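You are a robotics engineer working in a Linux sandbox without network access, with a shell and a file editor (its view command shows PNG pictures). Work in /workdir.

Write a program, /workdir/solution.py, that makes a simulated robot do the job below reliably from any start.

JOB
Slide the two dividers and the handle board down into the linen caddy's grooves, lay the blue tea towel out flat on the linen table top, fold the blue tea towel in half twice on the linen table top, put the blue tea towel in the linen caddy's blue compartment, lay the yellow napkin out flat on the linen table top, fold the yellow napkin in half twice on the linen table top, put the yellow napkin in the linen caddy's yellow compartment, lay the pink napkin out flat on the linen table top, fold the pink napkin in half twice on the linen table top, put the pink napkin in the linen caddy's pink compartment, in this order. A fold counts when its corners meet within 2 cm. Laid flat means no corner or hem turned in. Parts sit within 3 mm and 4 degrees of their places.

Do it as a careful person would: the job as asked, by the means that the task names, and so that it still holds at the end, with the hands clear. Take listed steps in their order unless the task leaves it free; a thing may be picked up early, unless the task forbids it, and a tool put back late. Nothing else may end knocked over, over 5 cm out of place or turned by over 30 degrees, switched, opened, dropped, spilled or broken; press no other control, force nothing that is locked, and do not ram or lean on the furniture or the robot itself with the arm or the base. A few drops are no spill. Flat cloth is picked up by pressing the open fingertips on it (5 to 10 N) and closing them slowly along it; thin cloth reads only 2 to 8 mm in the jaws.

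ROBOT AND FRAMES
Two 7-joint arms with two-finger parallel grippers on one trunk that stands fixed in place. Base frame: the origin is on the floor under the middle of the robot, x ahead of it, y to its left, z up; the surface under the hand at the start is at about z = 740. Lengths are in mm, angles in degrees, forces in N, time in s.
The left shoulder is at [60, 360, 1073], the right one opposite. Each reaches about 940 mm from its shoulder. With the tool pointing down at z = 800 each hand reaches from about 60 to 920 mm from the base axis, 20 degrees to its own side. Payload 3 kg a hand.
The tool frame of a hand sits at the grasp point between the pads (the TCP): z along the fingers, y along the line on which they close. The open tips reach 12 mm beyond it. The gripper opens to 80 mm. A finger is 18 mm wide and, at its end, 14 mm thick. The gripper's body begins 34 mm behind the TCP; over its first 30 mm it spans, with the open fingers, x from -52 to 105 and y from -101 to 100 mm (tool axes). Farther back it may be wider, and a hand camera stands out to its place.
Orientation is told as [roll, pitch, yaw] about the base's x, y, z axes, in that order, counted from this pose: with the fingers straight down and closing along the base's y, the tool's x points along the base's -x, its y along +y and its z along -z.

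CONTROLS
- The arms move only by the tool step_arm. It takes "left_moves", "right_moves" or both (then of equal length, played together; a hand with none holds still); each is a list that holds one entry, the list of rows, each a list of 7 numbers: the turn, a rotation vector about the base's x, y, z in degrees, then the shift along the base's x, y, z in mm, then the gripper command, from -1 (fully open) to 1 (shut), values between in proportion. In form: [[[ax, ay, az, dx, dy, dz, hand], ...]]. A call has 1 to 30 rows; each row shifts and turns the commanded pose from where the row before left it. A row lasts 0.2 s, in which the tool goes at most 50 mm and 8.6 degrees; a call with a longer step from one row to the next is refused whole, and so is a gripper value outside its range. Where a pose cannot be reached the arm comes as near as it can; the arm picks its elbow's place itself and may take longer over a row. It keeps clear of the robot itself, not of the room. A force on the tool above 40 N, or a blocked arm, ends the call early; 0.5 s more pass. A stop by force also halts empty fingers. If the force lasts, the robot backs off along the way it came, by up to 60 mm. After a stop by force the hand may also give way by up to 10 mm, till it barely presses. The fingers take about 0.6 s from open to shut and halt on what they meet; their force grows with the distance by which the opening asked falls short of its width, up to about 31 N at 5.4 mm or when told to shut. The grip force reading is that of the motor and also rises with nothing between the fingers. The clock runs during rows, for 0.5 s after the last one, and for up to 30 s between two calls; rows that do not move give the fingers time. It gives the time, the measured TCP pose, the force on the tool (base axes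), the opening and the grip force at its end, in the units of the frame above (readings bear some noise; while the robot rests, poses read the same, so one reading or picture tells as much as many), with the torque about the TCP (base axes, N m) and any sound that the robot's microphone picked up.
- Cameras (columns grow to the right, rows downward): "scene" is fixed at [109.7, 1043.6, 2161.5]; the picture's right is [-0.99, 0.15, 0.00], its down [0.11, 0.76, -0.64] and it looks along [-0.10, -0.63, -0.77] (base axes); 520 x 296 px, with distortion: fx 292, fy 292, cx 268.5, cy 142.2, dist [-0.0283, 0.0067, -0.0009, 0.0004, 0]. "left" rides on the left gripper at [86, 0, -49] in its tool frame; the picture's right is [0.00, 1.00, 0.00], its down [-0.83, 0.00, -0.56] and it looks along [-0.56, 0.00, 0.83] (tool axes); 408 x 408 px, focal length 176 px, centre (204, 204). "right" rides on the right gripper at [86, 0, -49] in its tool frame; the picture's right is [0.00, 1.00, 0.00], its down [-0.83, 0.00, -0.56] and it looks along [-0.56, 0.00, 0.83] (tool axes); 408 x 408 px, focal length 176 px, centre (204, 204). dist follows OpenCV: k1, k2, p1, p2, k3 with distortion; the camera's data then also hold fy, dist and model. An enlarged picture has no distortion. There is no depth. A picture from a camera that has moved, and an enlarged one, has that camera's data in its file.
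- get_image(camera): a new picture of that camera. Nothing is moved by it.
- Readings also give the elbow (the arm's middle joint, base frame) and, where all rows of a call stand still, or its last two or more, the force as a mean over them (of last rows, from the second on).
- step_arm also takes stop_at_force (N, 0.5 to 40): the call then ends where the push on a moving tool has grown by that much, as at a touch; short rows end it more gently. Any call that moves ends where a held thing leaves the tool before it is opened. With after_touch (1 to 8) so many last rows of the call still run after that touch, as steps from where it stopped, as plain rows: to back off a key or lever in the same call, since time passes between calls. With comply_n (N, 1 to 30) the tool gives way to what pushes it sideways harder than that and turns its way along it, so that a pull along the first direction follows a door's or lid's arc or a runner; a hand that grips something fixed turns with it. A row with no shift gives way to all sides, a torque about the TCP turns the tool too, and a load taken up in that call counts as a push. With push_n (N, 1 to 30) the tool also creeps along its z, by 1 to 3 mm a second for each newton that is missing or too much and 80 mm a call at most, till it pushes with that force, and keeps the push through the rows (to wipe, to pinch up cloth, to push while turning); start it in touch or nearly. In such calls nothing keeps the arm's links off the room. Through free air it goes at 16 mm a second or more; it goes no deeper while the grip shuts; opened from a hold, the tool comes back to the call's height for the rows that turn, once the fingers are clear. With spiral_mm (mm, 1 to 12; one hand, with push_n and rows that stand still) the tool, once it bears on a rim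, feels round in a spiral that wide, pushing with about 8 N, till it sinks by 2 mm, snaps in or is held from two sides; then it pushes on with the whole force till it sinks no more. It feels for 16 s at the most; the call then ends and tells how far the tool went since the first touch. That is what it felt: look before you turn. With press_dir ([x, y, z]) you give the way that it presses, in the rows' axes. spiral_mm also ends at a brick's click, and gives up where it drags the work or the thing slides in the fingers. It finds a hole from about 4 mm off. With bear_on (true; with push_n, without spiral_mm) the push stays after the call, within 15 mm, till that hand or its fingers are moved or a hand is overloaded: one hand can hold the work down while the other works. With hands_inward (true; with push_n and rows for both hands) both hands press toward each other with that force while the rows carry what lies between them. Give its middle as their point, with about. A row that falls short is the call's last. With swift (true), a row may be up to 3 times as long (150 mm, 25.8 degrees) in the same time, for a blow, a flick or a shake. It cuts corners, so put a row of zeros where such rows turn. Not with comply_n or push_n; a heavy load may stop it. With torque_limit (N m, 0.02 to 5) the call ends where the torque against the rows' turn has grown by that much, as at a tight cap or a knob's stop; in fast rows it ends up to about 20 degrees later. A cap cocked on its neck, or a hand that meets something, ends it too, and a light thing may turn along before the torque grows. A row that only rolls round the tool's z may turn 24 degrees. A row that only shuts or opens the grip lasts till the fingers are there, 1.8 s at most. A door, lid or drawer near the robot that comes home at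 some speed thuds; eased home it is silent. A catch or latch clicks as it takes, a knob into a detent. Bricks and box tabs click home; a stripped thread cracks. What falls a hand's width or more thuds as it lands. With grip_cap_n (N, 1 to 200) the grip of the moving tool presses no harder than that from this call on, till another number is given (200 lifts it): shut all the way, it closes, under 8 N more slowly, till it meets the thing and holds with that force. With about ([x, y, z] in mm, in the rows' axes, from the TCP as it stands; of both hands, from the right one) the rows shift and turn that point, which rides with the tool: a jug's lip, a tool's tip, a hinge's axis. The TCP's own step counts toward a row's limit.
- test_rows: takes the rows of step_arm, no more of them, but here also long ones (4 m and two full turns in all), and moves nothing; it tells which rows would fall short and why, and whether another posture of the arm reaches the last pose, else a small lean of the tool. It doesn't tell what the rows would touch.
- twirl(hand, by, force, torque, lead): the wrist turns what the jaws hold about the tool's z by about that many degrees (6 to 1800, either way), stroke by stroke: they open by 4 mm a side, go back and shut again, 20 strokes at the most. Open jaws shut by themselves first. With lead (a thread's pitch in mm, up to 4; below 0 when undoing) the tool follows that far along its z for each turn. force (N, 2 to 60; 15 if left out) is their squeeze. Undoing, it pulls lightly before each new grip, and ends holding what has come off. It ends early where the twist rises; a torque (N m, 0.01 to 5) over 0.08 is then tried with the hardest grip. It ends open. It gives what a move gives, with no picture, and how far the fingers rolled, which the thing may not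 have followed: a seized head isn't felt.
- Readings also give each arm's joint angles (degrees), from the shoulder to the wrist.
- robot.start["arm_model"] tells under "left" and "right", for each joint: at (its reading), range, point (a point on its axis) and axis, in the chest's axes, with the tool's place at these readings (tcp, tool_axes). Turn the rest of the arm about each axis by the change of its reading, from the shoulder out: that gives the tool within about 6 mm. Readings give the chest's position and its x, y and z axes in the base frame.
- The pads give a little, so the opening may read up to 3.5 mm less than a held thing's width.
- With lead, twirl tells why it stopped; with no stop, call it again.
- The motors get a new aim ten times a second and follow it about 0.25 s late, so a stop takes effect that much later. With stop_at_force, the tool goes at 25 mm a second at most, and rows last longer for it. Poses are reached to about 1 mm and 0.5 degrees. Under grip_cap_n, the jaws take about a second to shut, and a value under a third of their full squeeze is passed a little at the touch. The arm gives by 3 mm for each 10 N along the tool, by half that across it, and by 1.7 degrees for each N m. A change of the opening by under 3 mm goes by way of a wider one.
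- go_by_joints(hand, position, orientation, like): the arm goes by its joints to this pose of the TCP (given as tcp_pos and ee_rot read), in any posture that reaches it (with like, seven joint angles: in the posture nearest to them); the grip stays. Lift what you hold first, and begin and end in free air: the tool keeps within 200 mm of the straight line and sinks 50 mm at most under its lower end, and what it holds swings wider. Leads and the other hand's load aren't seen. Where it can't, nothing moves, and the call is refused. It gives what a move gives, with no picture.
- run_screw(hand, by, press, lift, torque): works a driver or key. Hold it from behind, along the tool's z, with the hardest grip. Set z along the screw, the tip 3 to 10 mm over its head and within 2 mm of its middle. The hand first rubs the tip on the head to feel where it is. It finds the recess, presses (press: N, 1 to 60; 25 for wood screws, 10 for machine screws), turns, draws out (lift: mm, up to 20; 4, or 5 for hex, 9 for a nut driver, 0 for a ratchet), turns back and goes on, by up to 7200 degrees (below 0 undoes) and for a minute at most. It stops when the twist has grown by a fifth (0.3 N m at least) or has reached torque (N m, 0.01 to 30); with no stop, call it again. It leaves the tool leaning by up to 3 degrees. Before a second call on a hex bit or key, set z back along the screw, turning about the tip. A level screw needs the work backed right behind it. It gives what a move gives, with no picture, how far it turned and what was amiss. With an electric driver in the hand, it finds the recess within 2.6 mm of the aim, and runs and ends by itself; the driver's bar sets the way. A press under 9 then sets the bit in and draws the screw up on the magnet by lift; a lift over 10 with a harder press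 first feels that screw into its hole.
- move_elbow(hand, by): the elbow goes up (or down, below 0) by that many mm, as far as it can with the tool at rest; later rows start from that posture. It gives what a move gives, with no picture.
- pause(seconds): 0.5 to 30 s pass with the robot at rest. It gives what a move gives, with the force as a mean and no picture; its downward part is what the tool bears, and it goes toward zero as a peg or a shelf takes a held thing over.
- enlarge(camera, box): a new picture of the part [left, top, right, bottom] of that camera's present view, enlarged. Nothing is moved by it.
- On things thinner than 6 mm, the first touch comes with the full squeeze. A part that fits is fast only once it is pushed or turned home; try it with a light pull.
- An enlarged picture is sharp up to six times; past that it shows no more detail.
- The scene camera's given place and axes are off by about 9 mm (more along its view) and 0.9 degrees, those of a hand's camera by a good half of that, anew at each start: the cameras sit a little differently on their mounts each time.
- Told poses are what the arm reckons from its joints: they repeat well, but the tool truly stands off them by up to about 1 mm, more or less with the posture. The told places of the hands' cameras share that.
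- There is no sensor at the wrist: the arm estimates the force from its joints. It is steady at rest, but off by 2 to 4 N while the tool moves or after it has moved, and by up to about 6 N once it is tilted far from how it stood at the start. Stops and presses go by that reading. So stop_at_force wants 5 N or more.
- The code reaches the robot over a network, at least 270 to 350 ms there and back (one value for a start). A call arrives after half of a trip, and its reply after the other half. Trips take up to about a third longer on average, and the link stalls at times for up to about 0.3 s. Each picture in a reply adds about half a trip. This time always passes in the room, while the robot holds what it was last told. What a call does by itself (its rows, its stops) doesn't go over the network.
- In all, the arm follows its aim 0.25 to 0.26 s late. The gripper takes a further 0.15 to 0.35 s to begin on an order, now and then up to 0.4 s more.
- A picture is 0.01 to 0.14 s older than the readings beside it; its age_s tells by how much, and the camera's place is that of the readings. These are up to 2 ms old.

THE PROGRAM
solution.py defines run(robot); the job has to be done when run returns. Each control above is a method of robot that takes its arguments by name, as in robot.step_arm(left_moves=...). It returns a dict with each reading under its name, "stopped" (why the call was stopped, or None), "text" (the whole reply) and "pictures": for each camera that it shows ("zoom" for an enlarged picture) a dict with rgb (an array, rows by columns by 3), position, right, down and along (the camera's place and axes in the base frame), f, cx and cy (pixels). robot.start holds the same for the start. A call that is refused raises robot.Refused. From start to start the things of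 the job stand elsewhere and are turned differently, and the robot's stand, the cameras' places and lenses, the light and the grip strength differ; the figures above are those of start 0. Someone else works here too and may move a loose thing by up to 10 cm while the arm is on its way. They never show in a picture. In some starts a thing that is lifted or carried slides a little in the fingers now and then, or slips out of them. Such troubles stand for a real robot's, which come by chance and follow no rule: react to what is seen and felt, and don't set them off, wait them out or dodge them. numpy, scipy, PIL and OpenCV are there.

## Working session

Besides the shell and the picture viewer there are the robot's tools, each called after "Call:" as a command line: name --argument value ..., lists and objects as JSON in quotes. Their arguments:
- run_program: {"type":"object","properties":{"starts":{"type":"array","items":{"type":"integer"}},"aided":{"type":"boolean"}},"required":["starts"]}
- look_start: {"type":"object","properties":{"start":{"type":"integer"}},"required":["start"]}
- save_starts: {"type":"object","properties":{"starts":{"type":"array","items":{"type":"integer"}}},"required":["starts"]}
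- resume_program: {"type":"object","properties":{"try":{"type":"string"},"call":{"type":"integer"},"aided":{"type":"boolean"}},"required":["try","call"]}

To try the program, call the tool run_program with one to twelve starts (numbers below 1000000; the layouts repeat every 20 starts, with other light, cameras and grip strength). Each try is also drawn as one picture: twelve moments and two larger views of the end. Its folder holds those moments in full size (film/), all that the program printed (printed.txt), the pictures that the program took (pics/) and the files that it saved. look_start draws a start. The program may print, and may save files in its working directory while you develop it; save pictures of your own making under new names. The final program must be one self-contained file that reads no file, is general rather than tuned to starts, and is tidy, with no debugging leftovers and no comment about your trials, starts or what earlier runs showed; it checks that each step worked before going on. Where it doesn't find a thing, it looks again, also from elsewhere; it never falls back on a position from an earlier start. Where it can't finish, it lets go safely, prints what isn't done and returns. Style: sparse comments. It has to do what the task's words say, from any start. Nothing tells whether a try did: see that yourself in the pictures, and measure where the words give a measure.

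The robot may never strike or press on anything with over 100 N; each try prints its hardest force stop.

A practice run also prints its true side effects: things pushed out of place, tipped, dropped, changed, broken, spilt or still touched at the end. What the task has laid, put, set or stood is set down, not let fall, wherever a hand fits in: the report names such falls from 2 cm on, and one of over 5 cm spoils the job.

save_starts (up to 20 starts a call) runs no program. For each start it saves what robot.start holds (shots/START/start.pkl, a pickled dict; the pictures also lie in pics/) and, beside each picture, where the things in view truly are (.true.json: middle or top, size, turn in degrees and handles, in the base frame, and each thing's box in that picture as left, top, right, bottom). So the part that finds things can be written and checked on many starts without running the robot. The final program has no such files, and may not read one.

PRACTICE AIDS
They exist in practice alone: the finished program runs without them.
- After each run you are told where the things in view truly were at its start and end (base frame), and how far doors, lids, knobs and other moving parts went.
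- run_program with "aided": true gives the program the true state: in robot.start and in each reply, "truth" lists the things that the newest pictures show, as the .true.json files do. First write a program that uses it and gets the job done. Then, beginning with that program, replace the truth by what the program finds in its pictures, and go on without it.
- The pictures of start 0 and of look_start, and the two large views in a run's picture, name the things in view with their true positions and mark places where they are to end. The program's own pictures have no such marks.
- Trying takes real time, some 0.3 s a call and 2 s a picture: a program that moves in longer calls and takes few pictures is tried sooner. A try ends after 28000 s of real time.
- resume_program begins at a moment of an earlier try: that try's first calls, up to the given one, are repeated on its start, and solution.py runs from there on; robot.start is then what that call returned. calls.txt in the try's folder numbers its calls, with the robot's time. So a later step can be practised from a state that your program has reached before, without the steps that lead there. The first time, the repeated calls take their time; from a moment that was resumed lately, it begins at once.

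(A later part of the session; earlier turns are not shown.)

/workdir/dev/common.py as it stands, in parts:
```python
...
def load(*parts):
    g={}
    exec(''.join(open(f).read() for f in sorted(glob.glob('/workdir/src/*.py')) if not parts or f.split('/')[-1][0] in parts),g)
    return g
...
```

```bash
cd /workdir; cat src/d_cloth.py; cat exp/f2.py
```

```text
Cloth = namedtuple('Cloth', 'name colour long short')
CLOTHS = (Cloth('blue tea towel', 'blue', 380.0, 262.0),
          Cloth('yellow napkin', 'yellow', 251.0, 251.0),
          Cloth('pink napkin', 'pink', 251.0, 251.0))
Grasp = namedtuple('Grasp', 'score points closing whole')
SQUARE_ON = {h: vec(0, 0, -90 * SIDE[h]) for h in HANDS}
BACK = vec(-1, 0)


class Linen:
    """Handles one cloth."""

    def __init__(self, cloth, arms, eyes, table):
        self.cloth, self.arms, self.eyes, self.table = cloth, arms, eyes, table
        self.diagonal = np.hypot(cloth.long, cloth.short)
        room = cloth.long / 2 + 15
        self.lane = float(np.clip(0, table.right + room, max(table.right + room, table.left - room)))
        self.place = vec((table.front + table.back) / 2, self.lane)
        self.plan = None
        self.missed = []

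    def glance(self, middle, half=(200, 255)):
        middle = vec(max(middle[0], self.table.front - 12 + half[0]), middle[1])
        hand = 'left' if middle[1] > 0 else 'right'
        other = OTHER[hand]
        self.rise()
        height = TABLE + np.clip(1.85 * max(half), 300, 470)
        view = self.eyes.pose_for((min(middle[0], 720), middle[1] + 20 * SIDE[hand], height), SQUARE_ON[hand] + (0, 12, 0))
        aside = SIDE[other] * max(330, SIDE[other] * middle[1] + 400)
        self.arms.move({hand: view._replace(opening=80), other: Way((420, aside, 1080), SQUARE_ON[other], 80)})
        self.plan = self.eyes.plan(hand, middle - half, middle + half)
        mask = cloth_mask(self.plan, self.cloth.colour, self.eyes.wood[hand])
        outline = self.plan.outline(mask & self.table.is_top(self.plan.xy))
        if outline is None or cv2.contourArea(outline.astype(np.float32)) < 3000:
            return None, False
        cut = (np.abs(outline - middle) > vec(*half) - 4).any()
        return Shape(outline), cut

    def look(self, half=(200, 255)):
        """The cloth's outline, looking elsewhere when it is not where it was left."""
        for middle in (self.place, *self.table.lookouts):
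            shape, cut = self.glance(middle, half)
            half = (200, 255)
            for _ in range(2):
                if shape is not None and cut:
                    shape, cut = self.glance((shape.points.min(0) + shape.points.max(0)) / 2, (250, 255))
            if shape is not None:
                self.place = shape.middle
                return shape
        raise Failed(f'the {self.cloth.name} is not to be seen')

    def rise(self):
        low = [h for h in HANDS if self.arms.at(h)[2] < TABLE + 110]
        if low:
            self.arms.move({h: Way((*self.arms.at(h)[:2], TABLE + 120)) for h in low})

    def let_go(self, hands=HANDS):
        self.arms.grip(hands, 50, rest=1)
        self.rise()

    def approach(self, spots, opening):
        return {h: [Way((*xy, TABLE + 120), turn, opening), Way((*xy, DOWN + 6))] for h, (xy, turn) in spots.items()}

    def pinch(self, spots, opening=42.0):
        """Presses the open fingers on the cloth and draws them together; true if all hands hold."""
        arms, hands = self.arms, list(spots)
        if arms.follow(self.approach(spots, opening)):
            return False
        arms.press(hands, 7)
        steps = np.linspace(opening, 9, int(opening / 10) + 1)[1:]
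        arms.follow({h: [Way(opening=w) for w in steps] for h in hands}, push_n=7, rest=2)
        arms.follow({h: [Way(arms.at(h) + (0, 0, 3)), Way(opening=SHUT)] for h in hands})
        self.missed += [spots[h][0] for h in hands if arms.width(h) < 0.8]
        return self.holds(hands)

    def holds(self, hands=HANDS):
        return all(self.arms.width(h) > 0.8 for h in hands)

    def tighten(self, most):
        arms = self.arms
        spare = (most - (arms.at('left') - arms.at('right'))[1]) / 2
        if arms.move({h: Way(arms.at(h) + (0, SIDE[h] * spare, 0)) for h in HANDS}, step=12, stop_at_force=6):
            arms.move({h: Way(arms.at(h) - (0, SIDE[h] * 3, 0)) for h in HANDS})

    def sweep(self, hands, track, step):
        """Moves the hands through (x, z, lean) points, each keeping its y."""
        return self.arms.follow({h: [Way((x, self.arms.at(h)[1], z), leaning(SQUARE_ON[h], BACK, lean))
                                     for x, z, lean in track] for h in hands}, step=step)

    def misses_near(self, point):
        return sum(norm(point - m) < 35 for m in self.missed[-6:])

    def grain(self, start, end, inward):
        """1 where the stripes run along this edge, -1 where they run across it."""
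        grey = cv2.GaussianBlur(self.plan.rgb[..., 0], (0, 0), 1.2)
        points = np.linspace(start, end, 40)[3:-3, None] + inward * np.arange(12, 40, 2)[:, None]
        i, j = np.clip((points - self.plan.low).astype(int), 0, np.array(grey.shape) - 1).reshape(-1, 2).T
        slope = np.stack(np.gradient(grey), -1)[i, j]
        over, on = ((slope @ inward) ** 2).sum(), ((slope @ across(inward)) ** 2).sum()
        return (over - on) / (over + on + 1e-6)

    def grasps(self, shape, tail):
        """Pairs of points on one straight edge, the first of them a corner; best first."""
        cloth, found = self.cloth, []
        last = (shape.points @ tail).max() if tail is not None else 0
        for corner in shape.corners:
            weight = 0.15 + corner.quality
            if tail is not None:
                weight *= np.exp((corner.at @ tail - last) / 120)
            for sense, index in zip((1, -1), corner.ends):
                end = shape.points[index]
                partner = min((c for c in shape.corners if c is not corner), key=lambda c: norm(c.at - end), default=None)
                paired = partner is not None and norm(partner.at - end) < 30 and partner.quality > 0.15
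                end = partner.at if paired else end
                length, way = norm(end - corner.at), unit(end - corner.at)
                inward = across(way) * sense
                whole = paired and abs(length - cloth.long) < 22
                score = weight * (0.3 + min(length, cloth.long) / cloth.long + whole)
                if cloth.long > cloth.short:
                    score *= 0.25 + 0.75 * max(0, self.grain(corner.at, end, inward))
                for back_off in (0, 50, 100):
                    reach = min(length, cloth.long) - back_off - (20 if paired else 30)
                    points = [corner.at + way * 20 + inward * 27, corner.at + way * reach + inward * 27]
                    misses = [self.misses_near(p) for p in points]
                    points = [p + (inward + way * s) * 7 * m for p, s, m in zip(points, (1, -1), misses)]
                    if reach > 115 and all(self.table.is_clear(p) and shape.depth(p) > 10 for p in points):
                        found.append(Grasp(score * 0.6 ** sum(misses) * (1 - back_off / 250), points, heading(inward),
                                           whole and not back_off))
                        break
        return sorted(found, key=lambda g: -g.score)

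    def spots_for(self, points, closing, opening):
        """Gives each point to a hand so that both can get there and square up afterwards."""
        points = sorted(points, key=lambda p: -p[1])
        gap = norm(points[0] - points[1])
        for order in (points, points[::-1]):
            line = heading(order[0] - order[1])
            if abs(wrap(line - 90)) > 110:
                continue
            yaw = wrap(closing, wrap(line - 90), 180)
            spots = {h: (p, SQUARE_ON[h] + (0, 0, yaw)) for h, p in zip(HANDS, order)}
            ways = self.approach(spots, opening)
            for hand, way in self.hoist(spots, gap, self.table.front + 120, TABLE + 300).items():
                ways[hand] += way
            if self.arms.can(ways):
                return spots
        return None

    def hoist(self, spots, gap, x, z):
        """Way points that lift two pinched points and turn the line between them along y."""
        middle = (spots['left'][0] + spots['right'][0]) / 2
        yaw = spots['left'][1][2] + 90
        ways = {h: [Way((*spots[h][0], TABLE + 90))] for h in HANDS}
        for part in (1 / 3, 2 / 3, 1):
            centre = middle + (vec(x, self.lane) - middle) * part
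            for h in HANDS:
                xy = centre + along(90 + yaw * (1 - part)) * SIDE[h] * gap / 2
                height = TABLE + 90 + (z - TABLE - 90) * min(1, 1.5 * part)
                ways[h].append(Way((*xy, height), SQUARE_ON[h] + (0, 0, yaw * (1 - part))))
        return ways

    def trail(self, shape):
        """Lifts the cloth by one corner and draws it out along the lane; gives the way its tail points."""
        options = []
        for corner in shape.corners:
            misses = self.misses_near(corner.at + corner.inward * 36)
            point = corner.at + corner.inward * (36 + 12 * misses)
            if shape.depth(point) > 8:
                options.append(((0.15 + corner.quality) * 0.4 ** misses, point, heading(corner.inward), 50))
        options.sort(key=lambda o: -o[0])
        options += [(0, shape.middle + BACK * back, 90, 75) for back in (0, 30, 60)]
        for _, point, closing, opening in options:
            for hand in sorted(HANDS, key=lambda h: -SIDE[h] * point[1]):
                turn = closing_along(hand, closing)
                spot = {hand: (point, turn)}
                if self.table.is_clear(point) and self.arms.can(self.approach(spot, opening)):
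                    return self.draw_out(spot, opening)
        raise Failed(f'the {self.cloth.name} is out of reach')

    def draw_out(self, spot, opening):
        (hand,), arms = spot, self.arms
        side, other = SIDE[hand], OTHER[hand]
        x, top = self.table.front + 150, TABLE + self.diagonal
        first, last = (self.lane + side * k * self.diagonal for k in (-0.42, 0.5))
        arms.move({other: Way((380, -side * max(480, 420 - side * first), 1080), SQUARE_ON[other])})
        if self.pinch(spot, opening):
            arms.follow({hand: [Way(arms.at(hand) + (0, 0, 160)), Way((x, first + side * 120, top + 20), SQUARE_ON[hand]),
                                Way((x, first, top)), Way((x, first + side * 90, top - 70)),
                                Way((x, last, TABLE + 50))]}, step=40)
            self.place = vec(x, self.lane)
        self.let_go([hand])
        return vec(0, -side)

    def spread(self, spots):
        """Stretches the held edge and draws the cloth over the table's front edge onto the table."""
        table, top = self.table, TABLE + 10 + 0.85 * self.diagonal
        gap = max(95, norm(spots['left'][0] - spots['right'][0]) - 15)
        self.arms.follow(self.hoist(spots, gap, table.front + 90, top))
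        if self.holds():
            self.tighten(self.diagonal)
        self.sweep(HANDS, [(table.front - 30, top, 20), (table.front - 30, TABLE + 0.6 * self.cloth.short, 25),
                           (table.front + 110, TABLE + 90, 25), (table.back - 25, TABLE + 35, 0)], 38)
        self.let_go()

    def smooth(self, spots):
        """Lays the cloth down towards the robot, lets the held hem hang out, and draws it back."""
        arms, table, drop = self.arms, self.table, self.cloth.short - 27
        gap = norm(spots['left'][0] - spots['right'][0]) - 8
        x = table.back - 20
        arms.follow(self.hoist(spots, gap, x, DOWN + 15 + drop), step=35, rest=2)
        if self.holds():
            self.tighten(gap + 35)
        self.sweep(HANDS, [(x - 15, DOWN + drop, 0), (x - 80, DOWN + drop - 32, 0),
                           (table.front + 30, TABLE + 55, 10), (table.front - 18, TABLE + 38, 15)], 24)
        arms.grip(HANDS, 50, rest=3)
        x = table.front + drop - 110
        y = {h: self.lane + SIDE[h] * (self.cloth.long / 2 - 40) for h in HANDS}
        arms.shift(HANDS, (0, 0, 60))
        arms.follow(self.approach({h: ((x, y[h]), SQUARE_ON[h]) for h in HANDS}, 20))
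        arms.press(HANDS, 5)
        arms.shift(HANDS, (115, 0, 0), step=15, push_n=5)
        self.rise()

    def frame(self, shape):
        """The four corners of the rectangle that the outline follows, anticlockwise from the near right."""
        box = cv2.boxPoints(cv2.minAreaRect(shape.contour)).astype(float)
        box = box[np.argsort([wrap(heading(p - box.mean(0)), 0) for p in box])]
        lines = []
        for a, b in zip(box, np.roll(box, -1, 0)):
            way = unit(b - a)
            on, off = (shape.points - a) @ way, (shape.points - a) @ across(way)
            near = shape.points[(on > 12) & (on < norm(b - a) - 12) & (np.abs(off) < 30)]
            if len(near) < 20:
                return box
            line = cv2.fitLine(near.astype(np.float32), cv2.DIST_HUBER, 0, 0.01, 0.01).ravel()
            lines.append((line[2:], line[:2]))
        corners = []
        for (p, u), (q, v) in zip(np.roll(lines, 1, 0), lines):
            corners.append(p + u * np.linalg.lstsq(np.array([u, -v]).T, q - p, rcond=None)[0][0])
        return np.array(corners, float)

    def is_flat(self, shape):
        corners, cloth = self.frame(shape), self.cloth
        sides = np.linalg.norm(corners - np.roll(corners, -1, 0), axis=1)
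        wanted = vec(cloth.short, cloth.long, cloth.short, cloth.long)
        gaps = [-shape.depth(p) for p in corners]
        return np.abs(sides - wanted).max() < 10 and max(gaps) < 9 and shape.area > 0.96 * cloth.long * cloth.short

    def lay_flat(self):
        tail, best, stale = None, 0.0, 0
        for _ in range(22):
            shape = self.look()
            if self.is_flat(shape):
                return shape
            stale = 0 if shape.area > 1.08 * best else stale + 1
            best = max(best, shape.area)
            spots = None
            if stale < 4 and self.table.in_lane(shape.middle):
                for grasp in self.grasps(shape, tail)[:5]:
                    spots = self.spots_for(grasp.points, grasp.closing, 42)
                    if spots:
                        break
            if not spots:
                tail, best, stale = self.trail(shape), 0.0, 0
            elif not self.pinch(spots):
                self.let_go()
            else:
                (self.smooth if grasp.whole else self.spread)(spots)
                tail, self.place = -BACK if grasp.whole else BACK, vec(self.table.front + 170, self.lane)
        raise Failed(f'the {self.cloth.name} would not lie flat')

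    def lay_double(self, hands, drop):
        """Draws cloth that hangs from its fold over the table's front edge and lays it down."""
        front, arms = self.table.front, self.arms
        self.sweep(hands, [(front - 28, DOWN + drop + 15, 15), (front - 28, DOWN + 0.6 * drop, 25),
                           (front + 0.7 * drop, DOWN + 0.5 * drop, 25), (front + drop + 45, TABLE + 26, 25)], 20)
        arms.grip(hands, 26, rest=1)
        arms.shift(hands, (25, 0, 45), step=15)
        self.rise()
class TruthTable:
    def __init__(s):
        s.cad = vec(*things("linen caddy's blue compartment")[0]['top']); s.tx, s.ty = s.cad[0] + 48, s.cad[1] + 384
        s.front, s.back, s.right, s.left = s.tx - 345, s.tx - 20, s.ty - 259, s.ty + 170
        s.lookouts = [vec(s.tx - 150, s.ty + 330), vec(s.tx - 150, s.ty - 30)]
    def is_top(s, xy): return (xy[..., 0] > s.front - 6) & (xy[..., 1] > s.right) & ((xy[..., 0] < s.tx + 135) | (xy[..., 1] > s.ty + 300))
    def is_clear(s, p): return p[0] > s.front + 12 and p[1] > s.right + 22 and p[0] < s.tx + (-60 if p[1] < s.ty + 130 else 30)
    def in_lane(s, p): return p[1] < s.left + 20
def hook(cls, name, after):
    f = getattr(cls, name)
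    def g(self, *a, **k):
        r = f(self, *a, **k); after(self, r, *a); return r
    setattr(cls, name, g)
def C4(name): return np.array(things(name)[0]['own_corners'])
def op(name): t = things(name); return t[0]['lies_open'] if t else 0
def on_look(s, sh, *a):
    s.shape = sh; draw(s.plan, sh, s.cloth.name, [], f'{D.k} {D.tag} {op(s.cloth.name)}')
def on_pinch(s, ok, spots, *a):
    if hasattr(s, 'shape'): draw(s.plan, s.shape, None, [p for p, _ in spots.values()], f"{D.k} {D.tag} {'' if ok else 'MISS'}")
    if not ok or D.tag != 'lay': log('pinch', ok, [(s.arms.width(h), s.arms.now[h + '_finger_force']) for h in spots])
hook(Linen, 'look', on_look); hook(Linen, 'pinch', on_pinch)
for n in ('spread', 'smooth', 'draw_out'): hook(Linen, n, lambda s, r, *a, n=n: log(n, op(s.cloth.name)))
def gaps(name):
    C = C4(name); return np.round([norm(C[i] - C[j]) for i, j in ((0, 1), (1, 2), (2, 3), (3, 0), (0, 2), (1, 3))]).astype(int).tolist()
def run(robot):
    robot = Spy(robot); D.k = k = layout(robot); a = Arms(robot); eyes = Eyes(robot, a); T = TruthTable()
    for h in HANDS:
        plan = Plan(View(robot.start['pictures'][h]), (T.front + 10, T.right + 10), (T.back, T.ty + 500), TABLE)
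        eyes.wood[h] = commonest(chroma(plan.rgb)[plan.seen])
    which = k % 3; var = (k // 3) % 2; s = Linen(CLOTHS[which], a, eyes, T); N = s.cloth.name; log('layout', k, N, 'var', var); D.tag = 'lay'
    s.place = vec(*things(N)[0]['centre'][:2])
    if which:
        c = vec(*things(NAMES[0])[0]['centre']); to = T.cad[:2] + ((166, 0) if which == 1 and T.tx < 720 else (0, 0))
        a.follow({'right': [Way((*c[:2], 850), vec(0, 0, 0), 80), Way((*c[:2], 760))], 'left': [Way((400, 450, 1080), vec(0, 0, -90)), Way()]}); a.grip(['right'], SHUT)
        a.follow({'right': [Way((*c[:2], 1050)), Way((*to, 1050)), Way((*to, 830))]}); a.grip(['right'], 80); a.move({'right': Way((450, -480, 1050), vec(0, 0, 90))})
    try: sh = s.lay_flat()
    except Failed as e: return log(e)
    F = s.frame(sh); C = C4(N); C = C[np.argsort([wrap(heading(p[:2] - C.mean(0)[:2])) for p in C])]
    log('FLAT', op(N), sides(N), C[:, 2], 'seen', np.round(np.linalg.norm(F - np.roll(F, -1, 0), axis=1)), 'err', (F - C[:, :2]).mean(0))
    C = C[:, :2]; D.tag = 'f1'; m = [(C[0] + C[1]) / 2, (C[2] + C[3]) / 2]; e = unit(m[1] - m[0]); drop = s.cloth.short / 2
    spots = s.spots_for([m[0] + e * 30, m[1] - e * 30], heading(e) - 90, 40)
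    if not spots or not s.pinch(spots, 40): return log('no fold 1')
    gap = norm(m[1] - m[0]) - 60
    a.follow(s.hoist(spots, gap, T.front + 60, DOWN + drop + 25), step=25, rest=1); log('hang', cs(N))
    s.lay_double(HANDS, drop); s.place = vec(T.front + 110, s.lane); sh = s.look(); log('FOLD1', gaps(N), cs(N))
    C = C4(N)[:, :2]; F = s.frame(sh); D.tag = 'f2'
    C = C[np.argsort(C[:, 1])]; mid = C.mean(0); e = unit(C[2:].mean(0) - C[:2].mean(0)); n = -across(e); width = norm(F[1] - F[0]); drop = s.cloth.long / 2
    if var == 0:
        h = 'right' if s.lane < 0 else 'left'; p = mid + n * width * .5; H = [h]; turn = vec(0, 0, heading(n))
        if not s.pinch({h: (p, turn)}, 76): return log('no fold 2')
        a.follow({h: [Way((*p, DOWN + drop + 25)), Way((T.front + 60, s.lane, DOWN + drop + 25), SQUARE_ON[h])]}, step=25, rest=1)
    else:
        H = HANDS; spots = s.spots_for([mid + n * 16, mid + n * (16 + 94)], heading(e), 64)
        if not spots or not s.pinch(spots, 64): return log('no fold 2', spots)
        a.follow(s.hoist(spots, 94, T.front + 60, DOWN + drop + 25), step=25, rest=1)
    log('hang', cs(N), [a.width(h) for h in H])
    s.lay_double(H, drop); s.place = vec(T.front + 130, s.lane); sh = s.look((160, 160)); log('FOLD2', gaps(N), cs(N))
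    F = s.frame(sh); D.tag = 'put'; e = unit(F[2] - F[1]); n = -across(e); p = (F[1] + F[2]) / 2 - n * 17; h = 'right'
    a.move({'left': Way((400, 480, 1080), SQUARE_ON['left'])})
    if not s.pinch({h: (p, vec(0, 0, 90 + heading(n)))}, 56): return log('no lift')
    c = T.cad[:2] + ((0, 0), (-166, 0), (166, 0))[which]; yaw = 180 if which == 1 else 0; R = vec(0, 0, yaw); g = 1 if which == 1 else -1
    top = 800 + drop + 25; end = drop / 2 - 12
    a.follow({h: [Way((*(p + BACK * drop * .5), DOWN + drop * .7)), Way((*(p + BACK * drop * .7), top)), Way((c[0], c[1] - g * 125, top), R)]}, step=25, rest=1); log('hang', gaps(N), a.width(h))
    a.follow({h: [Way((c[0], c[1] - g * 100, 762 + drop)), Way((c[0], c[1] - g * 45, 745 + drop * .8), leaning(R, (0, -g), 15)), Way((c[0], c[1] + g * end, 783), leaning(R, (0, -g), 20))]}, step=15)
    a.grip([h], 26, rest=1); a.shift([h], (0, g * 15, 50), step=15); a.move({h: eyes.pose_for((min(c[0], 760), c[1], 1100), vec(0, 12, 90))._replace(opening=80)})
    plan = eyes.plan(h, c - 150, c + 150, 750); draw(plan, None, N, [], f'{k} END'); log('END', gaps(N), (C4(N) - (*c, 0)).astype(int).tolist(), op(N))
```

```bash
cd /workdir; cat exp/f1.py; cat dev/common.py dev/t_ev.py; cat tools/mont.py tools/first.py tools/rows.py
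```

```text
SIZE = {'blue': (380, 270), 'yellow': (270, 270), 'pink': (254, 254)}
class Lab:
    def __init__(s, robot):
        s.robot = robot; s.arms = Arms(robot); s.eyes = Eyes(robot, s.arms)
        s.cad = vec(*things("linen caddy's blue compartment")[0]['top']); s.tx, s.ty = s.cad[0] + 48, s.cad[1] + 384
        s.front, s.back, s.right = s.tx - 345, s.tx - 15, s.ty - 259
        for h in HANDS:
            plan = Plan(View(robot.start['pictures'][h]), (s.front + 10, s.right + 10), (s.back, s.ty + 500), TABLE)
            s.eyes.wood[h] = commonest(chroma(plan.rgb)[plan.seen]) if plan.seen.sum() > 20000 else None
    def use(s, name):
        s.name = name; s.colour = name.split()[0]; s.long, s.short = SIZE[s.colour]
        s.yc = s.ty - 50 if s.colour == 'blue' else np.clip(0, s.right + 170, s.ty + 40)
    def look(s, low=None, high=None, hand=None):
        low = vec(s.front - 10, s.yc - 240) if low is None else low; high = vec(s.back + 30, s.yc + 250) if high is None else high
        m = (low + high) / 2; h = hand or ('left' if m[1] > 0 else 'right'); o = OTHER[h]; a = s.arms
        a.shift([k for k in HANDS if a.at(k)[2] < 850] or HANDS, (0, 0, 60)) if min(a.at(k)[2] for k in HANDS) < 810 else None
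        w = s.eyes.pose_for((m[0], m[1] + 20 * SIDE[h], 1170), vec(0, 12, -90 * SIDE[h]))
        a.move({h: w._replace(opening=80), o: Way((420, m[1] + 380 * SIDE[o], 1080), vec(0, 0, -90 * SIDE[o]), 80)})
        plan = s.eyes.plan(h, low, high)
        if s.eyes.wood[h] is None: s.eyes.wood[h] = commonest(chroma(plan.rgb)[plan.seen])
        o = plan.outline(cloth_mask(plan, s.colour, s.eyes.wood[h]))
        return plan, Shape(o) if o is not None else None
    def pinch(s, tg, W=44, f=7):
        a = s.arms; H = list(tg)
        t = a.follow({h: [Way((*xy, 860), turn, W), Way((*xy, 760))] for h, (xy, turn) in tg.items()})
        if t: return False
        ok = a.press(H, f); t0 = D.t; n = int(W / 10)
        a.follow({h: [Way(opening=W + (8 - W) * (k + 1) / n) for k in range(n)] for h in H}, push_n=f, rest=2)
        w1 = [a.width(h) for h in H]
        a.follow({h: [Way(a.at(h) + (0, 0, 3)), Way(opening=SHUT)] for h in H})
        log(f'pinch {ok} w1={w1} dt={D.t - t0:.1f}', [(a.width(h), a.now[h + '_finger_force']) for h in H])
        return all(a.width(h) > .8 for h in H)
    def drop(s):
        s.arms.grip(HANDS, 50); s.arms.move({h: Way((*s.arms.at(h)[:2], max(860, s.arms.at(h)[2]))) for h in HANDS})
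    def stretch(s, most):
        a = s.arms; gap = (a.at('left') - a.at('right'))[1]
        t = a.move({h: Way(a.at(h) + (0, SIDE[h] * (most - gap) / 2, 0)) for h in HANDS}, step=12, stop_at_force=6)
        log(f"stretch {gap:.0f} -> {(a.at('left') - a.at('right'))[1]:.0f}", (t or '')[:70], [a.width(h) for h in HANDS])
        if t: a.move({h: Way(a.at(h) - (0, SIDE[h] * 3, 0)) for h in HANDS})
    def choose(s, sh, tail):
        top = (sh.points @ tail).max() if tail is not None else 0
        def val(p, q): return (.2 + q) * (np.exp(-(top - p @ tail) / 130) if tail is not None else 1)
        opts = []; n = len(sh.points)
        for c in sh.corners:
            for e in sh.corners:
                if e is c: continue
                joined = (e.index - c.index) % n <= (c.ends[0] - c.index) % n + 25
                d = norm(c.at - e.at)
                opts.append((val(c.at, c.quality) + val(e.at, e.quality) + (.4 + .6 * joined) * d / s.long - (d > s.long + 15), c.at, c.inward, e.at, e.inward, joined and min(c.quality, e.quality)))
            for k, e in enumerate(c.ends):
                p = sh.points[e]; way = unit(p - c.at); inw = vec(-way[1], way[0]) * (1 - 2 * k)
                opts.append((val(c.at, c.quality) * (1 + norm(p - c.at) / s.long), c.at, c.inward, p, unit(inw - way * .5), 0))
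        opts = [o for o in opts if abs(o[1][1] - o[3][1]) > 150 and abs(wrap(heading(o[1] - o[3]), 90, 180) - 90) < 50]
        if not opts: return None
        o = max(opts, key=lambda o: o[0]); pair = [(o[1], o[2]), (o[3], o[4])]; pair.sort(key=lambda p: -p[0][1])
        return dict(zip(HANDS, pair)), o[5]
    def kite(s, h, p, inw):
        a = s.arms; X = s.tx - 190; diag = np.hypot(s.long, s.short); g = SIDE[h]
        if not s.pinch({h: (p + inw * 28, closing_along(h, heading(inw)))}, W=50): return s.drop()
        y0 = s.yc - g * 170
        a.follow({h: [Way(a.at(h) + (0, 0, 150)), Way((X, y0 + g * 100, 750 + diag), vec(0, 0, -90 * g)), Way((X, y0, 740 + diag)), Way((X, y0 + g * 90, 680 + diag)), Way((X, y0 + g * (diag + 30), 785))]}, step=40)
        s.drop()
    def rough(s, pair):
        a = s.arms; tg = {h: (p + inw * 26, vec(0, 0, wrap(np.clip(wrap(heading(inw), 0, 180), -25, 25) + 90, -90 * SIDE[h], 180))) for h, (p, inw) in pair.items()}
        if not s.pinch(tg): return s.drop()
        gap = norm(tg['left'][0] - tg['right'][0]) - 25; diag = np.hypot(s.long, s.short); z = 750 + .85 * diag
        a.follow({h: [Way(a.at(h) + (0, 0, 80)), Way((s.front + 90, s.yc + SIDE[h] * gap / 2, z), vec(0, 0, -90 * SIDE[h]))] for h in HANDS})
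        s.stretch(diag)
        lean = lambda h, d: vec(-SIDE[h] * d, 0, -90 * SIDE[h])
        way = [(s.front - 30, z, 20), (s.front - 30, 750 + .55 * s.short, 25), (s.front + 110, 830, 25), (s.back - 30, 775, 0)]
        a.follow({h: [Way((x, a.at(h)[1], zz), lean(h, d)) for x, zz, d in way] for h in HANDS}, step=35)
        s.drop()
    def final(s, pair, var):
        a = s.arms; (pl, il), (pr, ir) = pair['left'], pair['right']; e = unit(pl - pr); n = vec(e[1], -e[0]); L = norm(pl - pr)
        ins, side, off = ((34, 24, 30), (26, 14, 0), (30, 24, 30))[var]
        tg = {h: (p + n * ins - e * SIDE[h] * side, closing_along(h, heading(n) - off * SIDE[h])) for h, (p, _) in pair.items()}
        if not s.pinch(tg, W=40): return s.drop()
        gap = L - 2 * side - 40 * np.sin(np.radians(off)) - 6; Dn = s.short - ins
        x0 = s.back + 10; x1 = s.front + 25 + ins
        a.follow({h: [Way(a.at(h) + (30, 0, 80)), Way((x0 - 100, s.yc + SIDE[h] * gap / 2, 770 + Dn), closing_along(h, -off * SIDE[h])), Way((x0, s.yc + SIDE[h] * gap / 2, 770 + Dn))] for h in HANDS}, step=35, rest=2)
        s.stretch(gap + 40)
        way = [(x0 - 15, 752 + Dn), (x0 - 75, 722 + Dn)] + ([(x1 - 20, 784), (x1, 757)], [(s.front + 20, 790), (s.front - 45, 775)], [(x1 + 15, 800), (x1 - 10, 780)])[var]
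        a.follow({h: [Way((x, a.at(h)[1], z)) for x, z in way] for h in HANDS}, step=22); log('down', cs(s.name))
        out = {h: vec(*-along(-off * SIDE[h]), 0) for h in HANDS}
        if var == 0:
            a.press(HANDS, 5); p = {h: a.at(h) for h in HANDS}
            a.follow({h: [Way(p[h] + out[h] * 6 * k, None, min(40, 10 * k)) for k in range(1, 8)] for h in HANDS}, push_n=5)
        if var == 1:
            a.grip(HANDS, 50, rest=3); a.shift(HANDS, (0, 0, 60)); log('hangs', cs(s.name))
            x = s.front - 45 + Dn - 70
            a.follow({h: [Way((x, a.at(h)[1] - 15 * SIDE[h], 830), None, 20), Way((x, a.at(h)[1] - 15 * SIDE[h], 758))] for h in HANDS}); a.press(HANDS, 5)
            a.shift(HANDS, (115, 0, 0), step=15, push_n=5); a.shift(HANDS, (0, 0, 30))
        if var == 2: a.grip(HANDS, 50, rest=2)
        a.shift(HANDS, (0, 0, 70))
def run(robot):
    robot = Spy(robot); k = layout(robot); s = Lab(robot); a = s.arms
    which = k % 3; var = (k // 3) % 3; s.use(NAMES[which]); log('layout', k, s.name, 'var', var); tail = None
    if which:
        c = vec(*things(NAMES[0])[0]['centre'])
        a.follow({'right': [Way((*c[:2], 850), vec(0, 0, 0), 80), Way((*c[:2], 760))], 'left': [Way((400, 450, 1080), vec(0, 0, -90)), Way()]}); a.grip(['right'], SHUT)
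        a.follow({'right': [Way((*c[:2], 1050)), Way((*s.cad[:2], 1050)), Way((*s.cad[:2], 830))]}); a.grip(['right'], 80); a.move({'right': Way((450, -480, 1050), vec(0, 0, 90))})
        c = vec(*things(s.name, robot.start['truth'])[0]['centre'][:2]); plan, sh = s.look(c - 190, c + 190, 'left')
        c = max([c for c in sh.corners if norm(c.at - (60, 360)) > 290 and norm(c.at - (60, 360)) < 780], key=lambda c: c.quality); draw(plan, sh, s.name, [c.at], f'{k} heap')
        s.kite('left', c.at, c.inward); tail = vec(0, -1)
    for it in range(6):
        plan, sh = s.look(); ch = s.choose(sh, tail)
        t = things(s.name); log('look', it, cs(s.name), sides(s.name), f'area {sh.area:.0f}')
        draw(plan, sh, s.name, [p for p, _ in ch[0].values()] if ch else [], f"{k}.{it} o={t[0]['lies_open'] if t else 0}")
        if ch is None:
            c = max(sh.corners, key=lambda c: c.quality); h = 'left' if c.at[1] > 0 else 'right'; s.kite(h, c.at, c.inward); tail = vec(0, -SIDE[h]); continue
        pair, clean = ch; d = norm(pair['left'][0] - pair['right'][0])
        if clean > .4 and abs(d - s.long) < 30 and (pair['left'][1] + pair['right'][1])[0] > 1:
            log('final', f'{d:.0f}'); s.final(pair, var)
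            plan, sh = s.look(); t = things(s.name); log('END', var, cs(s.name), sides(s.name), f'area {sh.area:.0f}')
            draw(plan, sh, s.name, [], f"{k} END v{var} o={t[0]['lies_open'] if t else 0}"); break
        if it < 5: s.rough(pair); tail = vec(-1, 0)
import glob,pickle,json,sys
import numpy as np
np.set_printoptions(precision=2,suppress=True,linewidth=200)
def load(*parts):
    g={}
    exec(''.join(open(f).read() for f in sorted(glob.glob('/workdir/src/*.py')) if not parts or f.split('/')[-1][0] in parts),g)
    return g
def pk(f): return pickle.load(open(f,'rb'))
def th(T,n): return [t for t in T if t['name']==n]
def shot_truth(k):
    T=json.load(open(glob.glob(f'/workdir/shots/{k}/pics/*scene.true.json')[0])); return T if isinstance(T,list) else T['things']
from common import *
g=load('a','b','c'); globals().update(g)
def lik(view,wood):
    u,v=np.moveaxis(chroma(view.rgb,0.7)-wood,-1,0)
    light=cv2.GaussianBlur(view.rgb[...,1].astype(np.float32),(0,0),0.7); light/=np.median(light[np.hypot(u,v)<0.1])
    ramp=lambda x,a,b: np.clip((x-a)/(b-a),0,1)
    pale=ramp(v-u,0.1,0.2)*ramp(v-u,0.8,0.65)
    green=pale*ramp(u+v,-0.04,-0.1)*ramp(light,2.0,1.6)
    blue=cv2.morphologyEx((v-u>0.75).astype(np.uint8),cv2.MORPH_CLOSE,np.ones((13,13)))
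    white=pale*(1-green)*ramp(u+v,0.25,0.18)*ramp(light,0.6,0.9)*(1-cv2.dilate(blue,np.ones((3,3))))
    return white,green*(1-blue)
rows=[]
for s,t in ((62,'find'),(65,'find'),(69,'find'),(73,'find'),(60,'end'),(65,'end'),(73,'end'),(77,'find')):
    d=f'/workdir/runs/017_start{s}'; c=pk(d+'/cal.pkl'); p=pk(sorted(glob.glob(d+f'/p*_{t}.pkl'))[0]); v=View(p,c['mount'][p['hand']])
    w,gr=lik(v,c['wood'][p['hand']]); rows.append((np.dstack([w,np.maximum(w,gr*.7),w])*200+v.rgb[...,::-1]*.2).astype(np.uint8))
cv2.imwrite('../view/a.png',np.vstack([np.hstack(rows[:4]),np.hstack(rows[4:])]))
import sys
from PIL import Image, ImageDraw
def mont(files,out,cols=3,size=None):
    ims=[Image.open(f).convert('RGB') for f in files]
    if size: ims=[i.resize((size,int(size*i.height/i.width)),Image.LANCZOS) for i in ims]
    w=max(i.width for i in ims);h=max(i.height for i in ims)
    rows=(len(ims)+cols-1)//cols
    W=Image.new('RGB',(w*min(cols,len(ims)),h*rows))
    for k,i in enumerate(ims):
        ImageDraw.Draw(i).text((2,2),files[k].split('/')[-1][:-4],fill=(255,255,0))
        W.paste(i,(w*(k%cols),h*(k//cols)))
    W.save(out)
if __name__=='__main__':
    mont(sys.argv[4:],sys.argv[1],int(sys.argv[2]),int(sys.argv[3]) or None)
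import sys,glob,cv2,numpy as np
# first.py width ncols dirs...: first n v*.png per run
W=int(sys.argv[1]); n=int(sys.argv[2]); H=int(W*.78); rows=[]
for d in sys.argv[3:]:
    ims=[cv2.resize(cv2.imread(f),(W,H),interpolation=cv2.INTER_AREA) for f in sorted(glob.glob(d+'/v*.png'))][:n]
    rows.append(np.hstack(ims+[np.zeros((H,W,3),np.uint8)]*(n-len(ims))))
cv2.imwrite('view/a.png',np.vstack(rows))
import sys,glob,cv2,numpy as np
# rows.py RUNGLOB width maxcols [skip rows, count]: one row of v*.png per run
W=int(sys.argv[2]); n=int(sys.argv[3]); H=int(W*.78); ds=sorted(glob.glob(sys.argv[1]))
if len(sys.argv)>4: ds=ds[int(sys.argv[4]):][:int(sys.argv[5])]
rows=[]
for d in ds:
    ims=[cv2.resize(cv2.imread(f),(W,H),interpolation=cv2.INTER_AREA) for f in sorted(glob.glob(d+'/v*.png'))][-n:]
    rows.append(np.hstack(ims+[np.zeros((H,W,3),np.uint8)]*(n-len(ims))))
cv2.imwrite('view/a.png',np.vstack(rows))
```

View /workdir/start0/pics/000_scene.png

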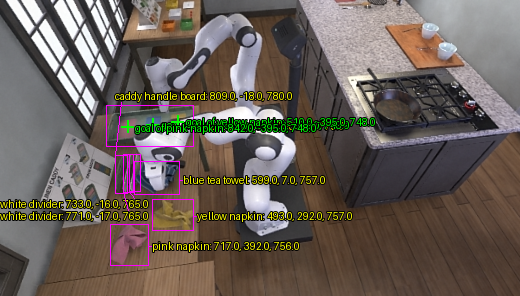

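```bash
cd /workdir; ls runs/017_start62; cat runs/017_start62/log.txt; python3 - <<'E'
import pickle,glob,cv2,numpy as np
rows=[]
for s in (62,77):
    fs=sorted(glob.glob(f'runs/017_start{s}/p*_held.pkl'));fo=sorted(glob.glob(f'runs/017_start{s}/p*_over.pkl'))
    rows.append(np.hstack([cv2.resize(pickle.load(open(f,'rb'))['rgb'][...,::-1],(340,340)) for f in (fs[0],fs[-1],fo[0],fo[-1])]))
cv2.imwrite('view/a.png',np.vstack(rows))
E
```

```text
cal.pkl
calls.txt
film
film.png
log.txt
p001_cal.pkl
p002_cal.pkl
p003_cal.pkl
p004_cal.pkl
p005_cal.pkl
p006_find.pkl
p007_pre.pkl
p008_held.pkl
p009_over.pkl
p010_find.pkl
p011_pre.pkl
p012_held.pkl
p013_over.pkl
p014_find.pkl
p015_pre.pkl
p016_held.pkl
p017_over.pkl
p018_end.pkl
pics
printed.txt
solution.py
[  36   18] layout 2 [1.6 1.5 0.3] -3.1 1066 [ 0.4  3.   0.2 -0.2 -0.1 -0.4] [-3.6 -0.3 -4.7 -0.2  0.1 -0.6]
[  44   23] spot [-53.1 170.   48. ] 0
[  48   26] ('right', 0)
[  53   28] pre 43 [1.7 1.7 0.4]
[  68   35] held 28 [-44.3  -1.5  -0.2]
[  78   39] caddy True [1.5 2.3 0.4]
[  91   46] settled 219 [0.  0.  0.3] [ 0.2 -0.3  0.1]
[ 109   55] IN -0.5 [-2.3  0.3  1.3]
[ 118   60] home True
[ 124   63] spot [-91.1 169.2  48. ] 0
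[ 129   66] ('right', 0)
[ 133   68] pre 43 [1.6 1.7 0.6]
[ 149   76] held 30 [-45.6  -1.7  -0.1]
[ 158   80] caddy True [1.6 1.2 0.3]
[ 167   86] settled 194 [ 0.3  0.1 -0.1] [-0.1 -0.1 -0.2]
[ 182   94] IN -0.1 [-2.1  1.1  1.2]
[ 191  100] home True
[ 196  103] spot [1.9 1.6 0. ] 5
[ 199  105] ('right', 0)
[ 203  108] pre 39 [ 5.   2.7 -1.4]
[ 217  115] held 44 [-44.6  -0.9  -0.5]
[ 231  121] caddy True [1.6 2.7 0.3]
[ 245  128] settled 111 [ 0.9 -0.   0. ] [0.2 0.  0. ]
[ 260  136] IN -0.4 [-1.   1.3  1.6]
[ 268  142] home True
[ 271  144] [[-249, 0, 783, -90.0, 0], [-83, -1, 768, -90.0, 0], [83, -1, 768, -90.0, 0]]
```

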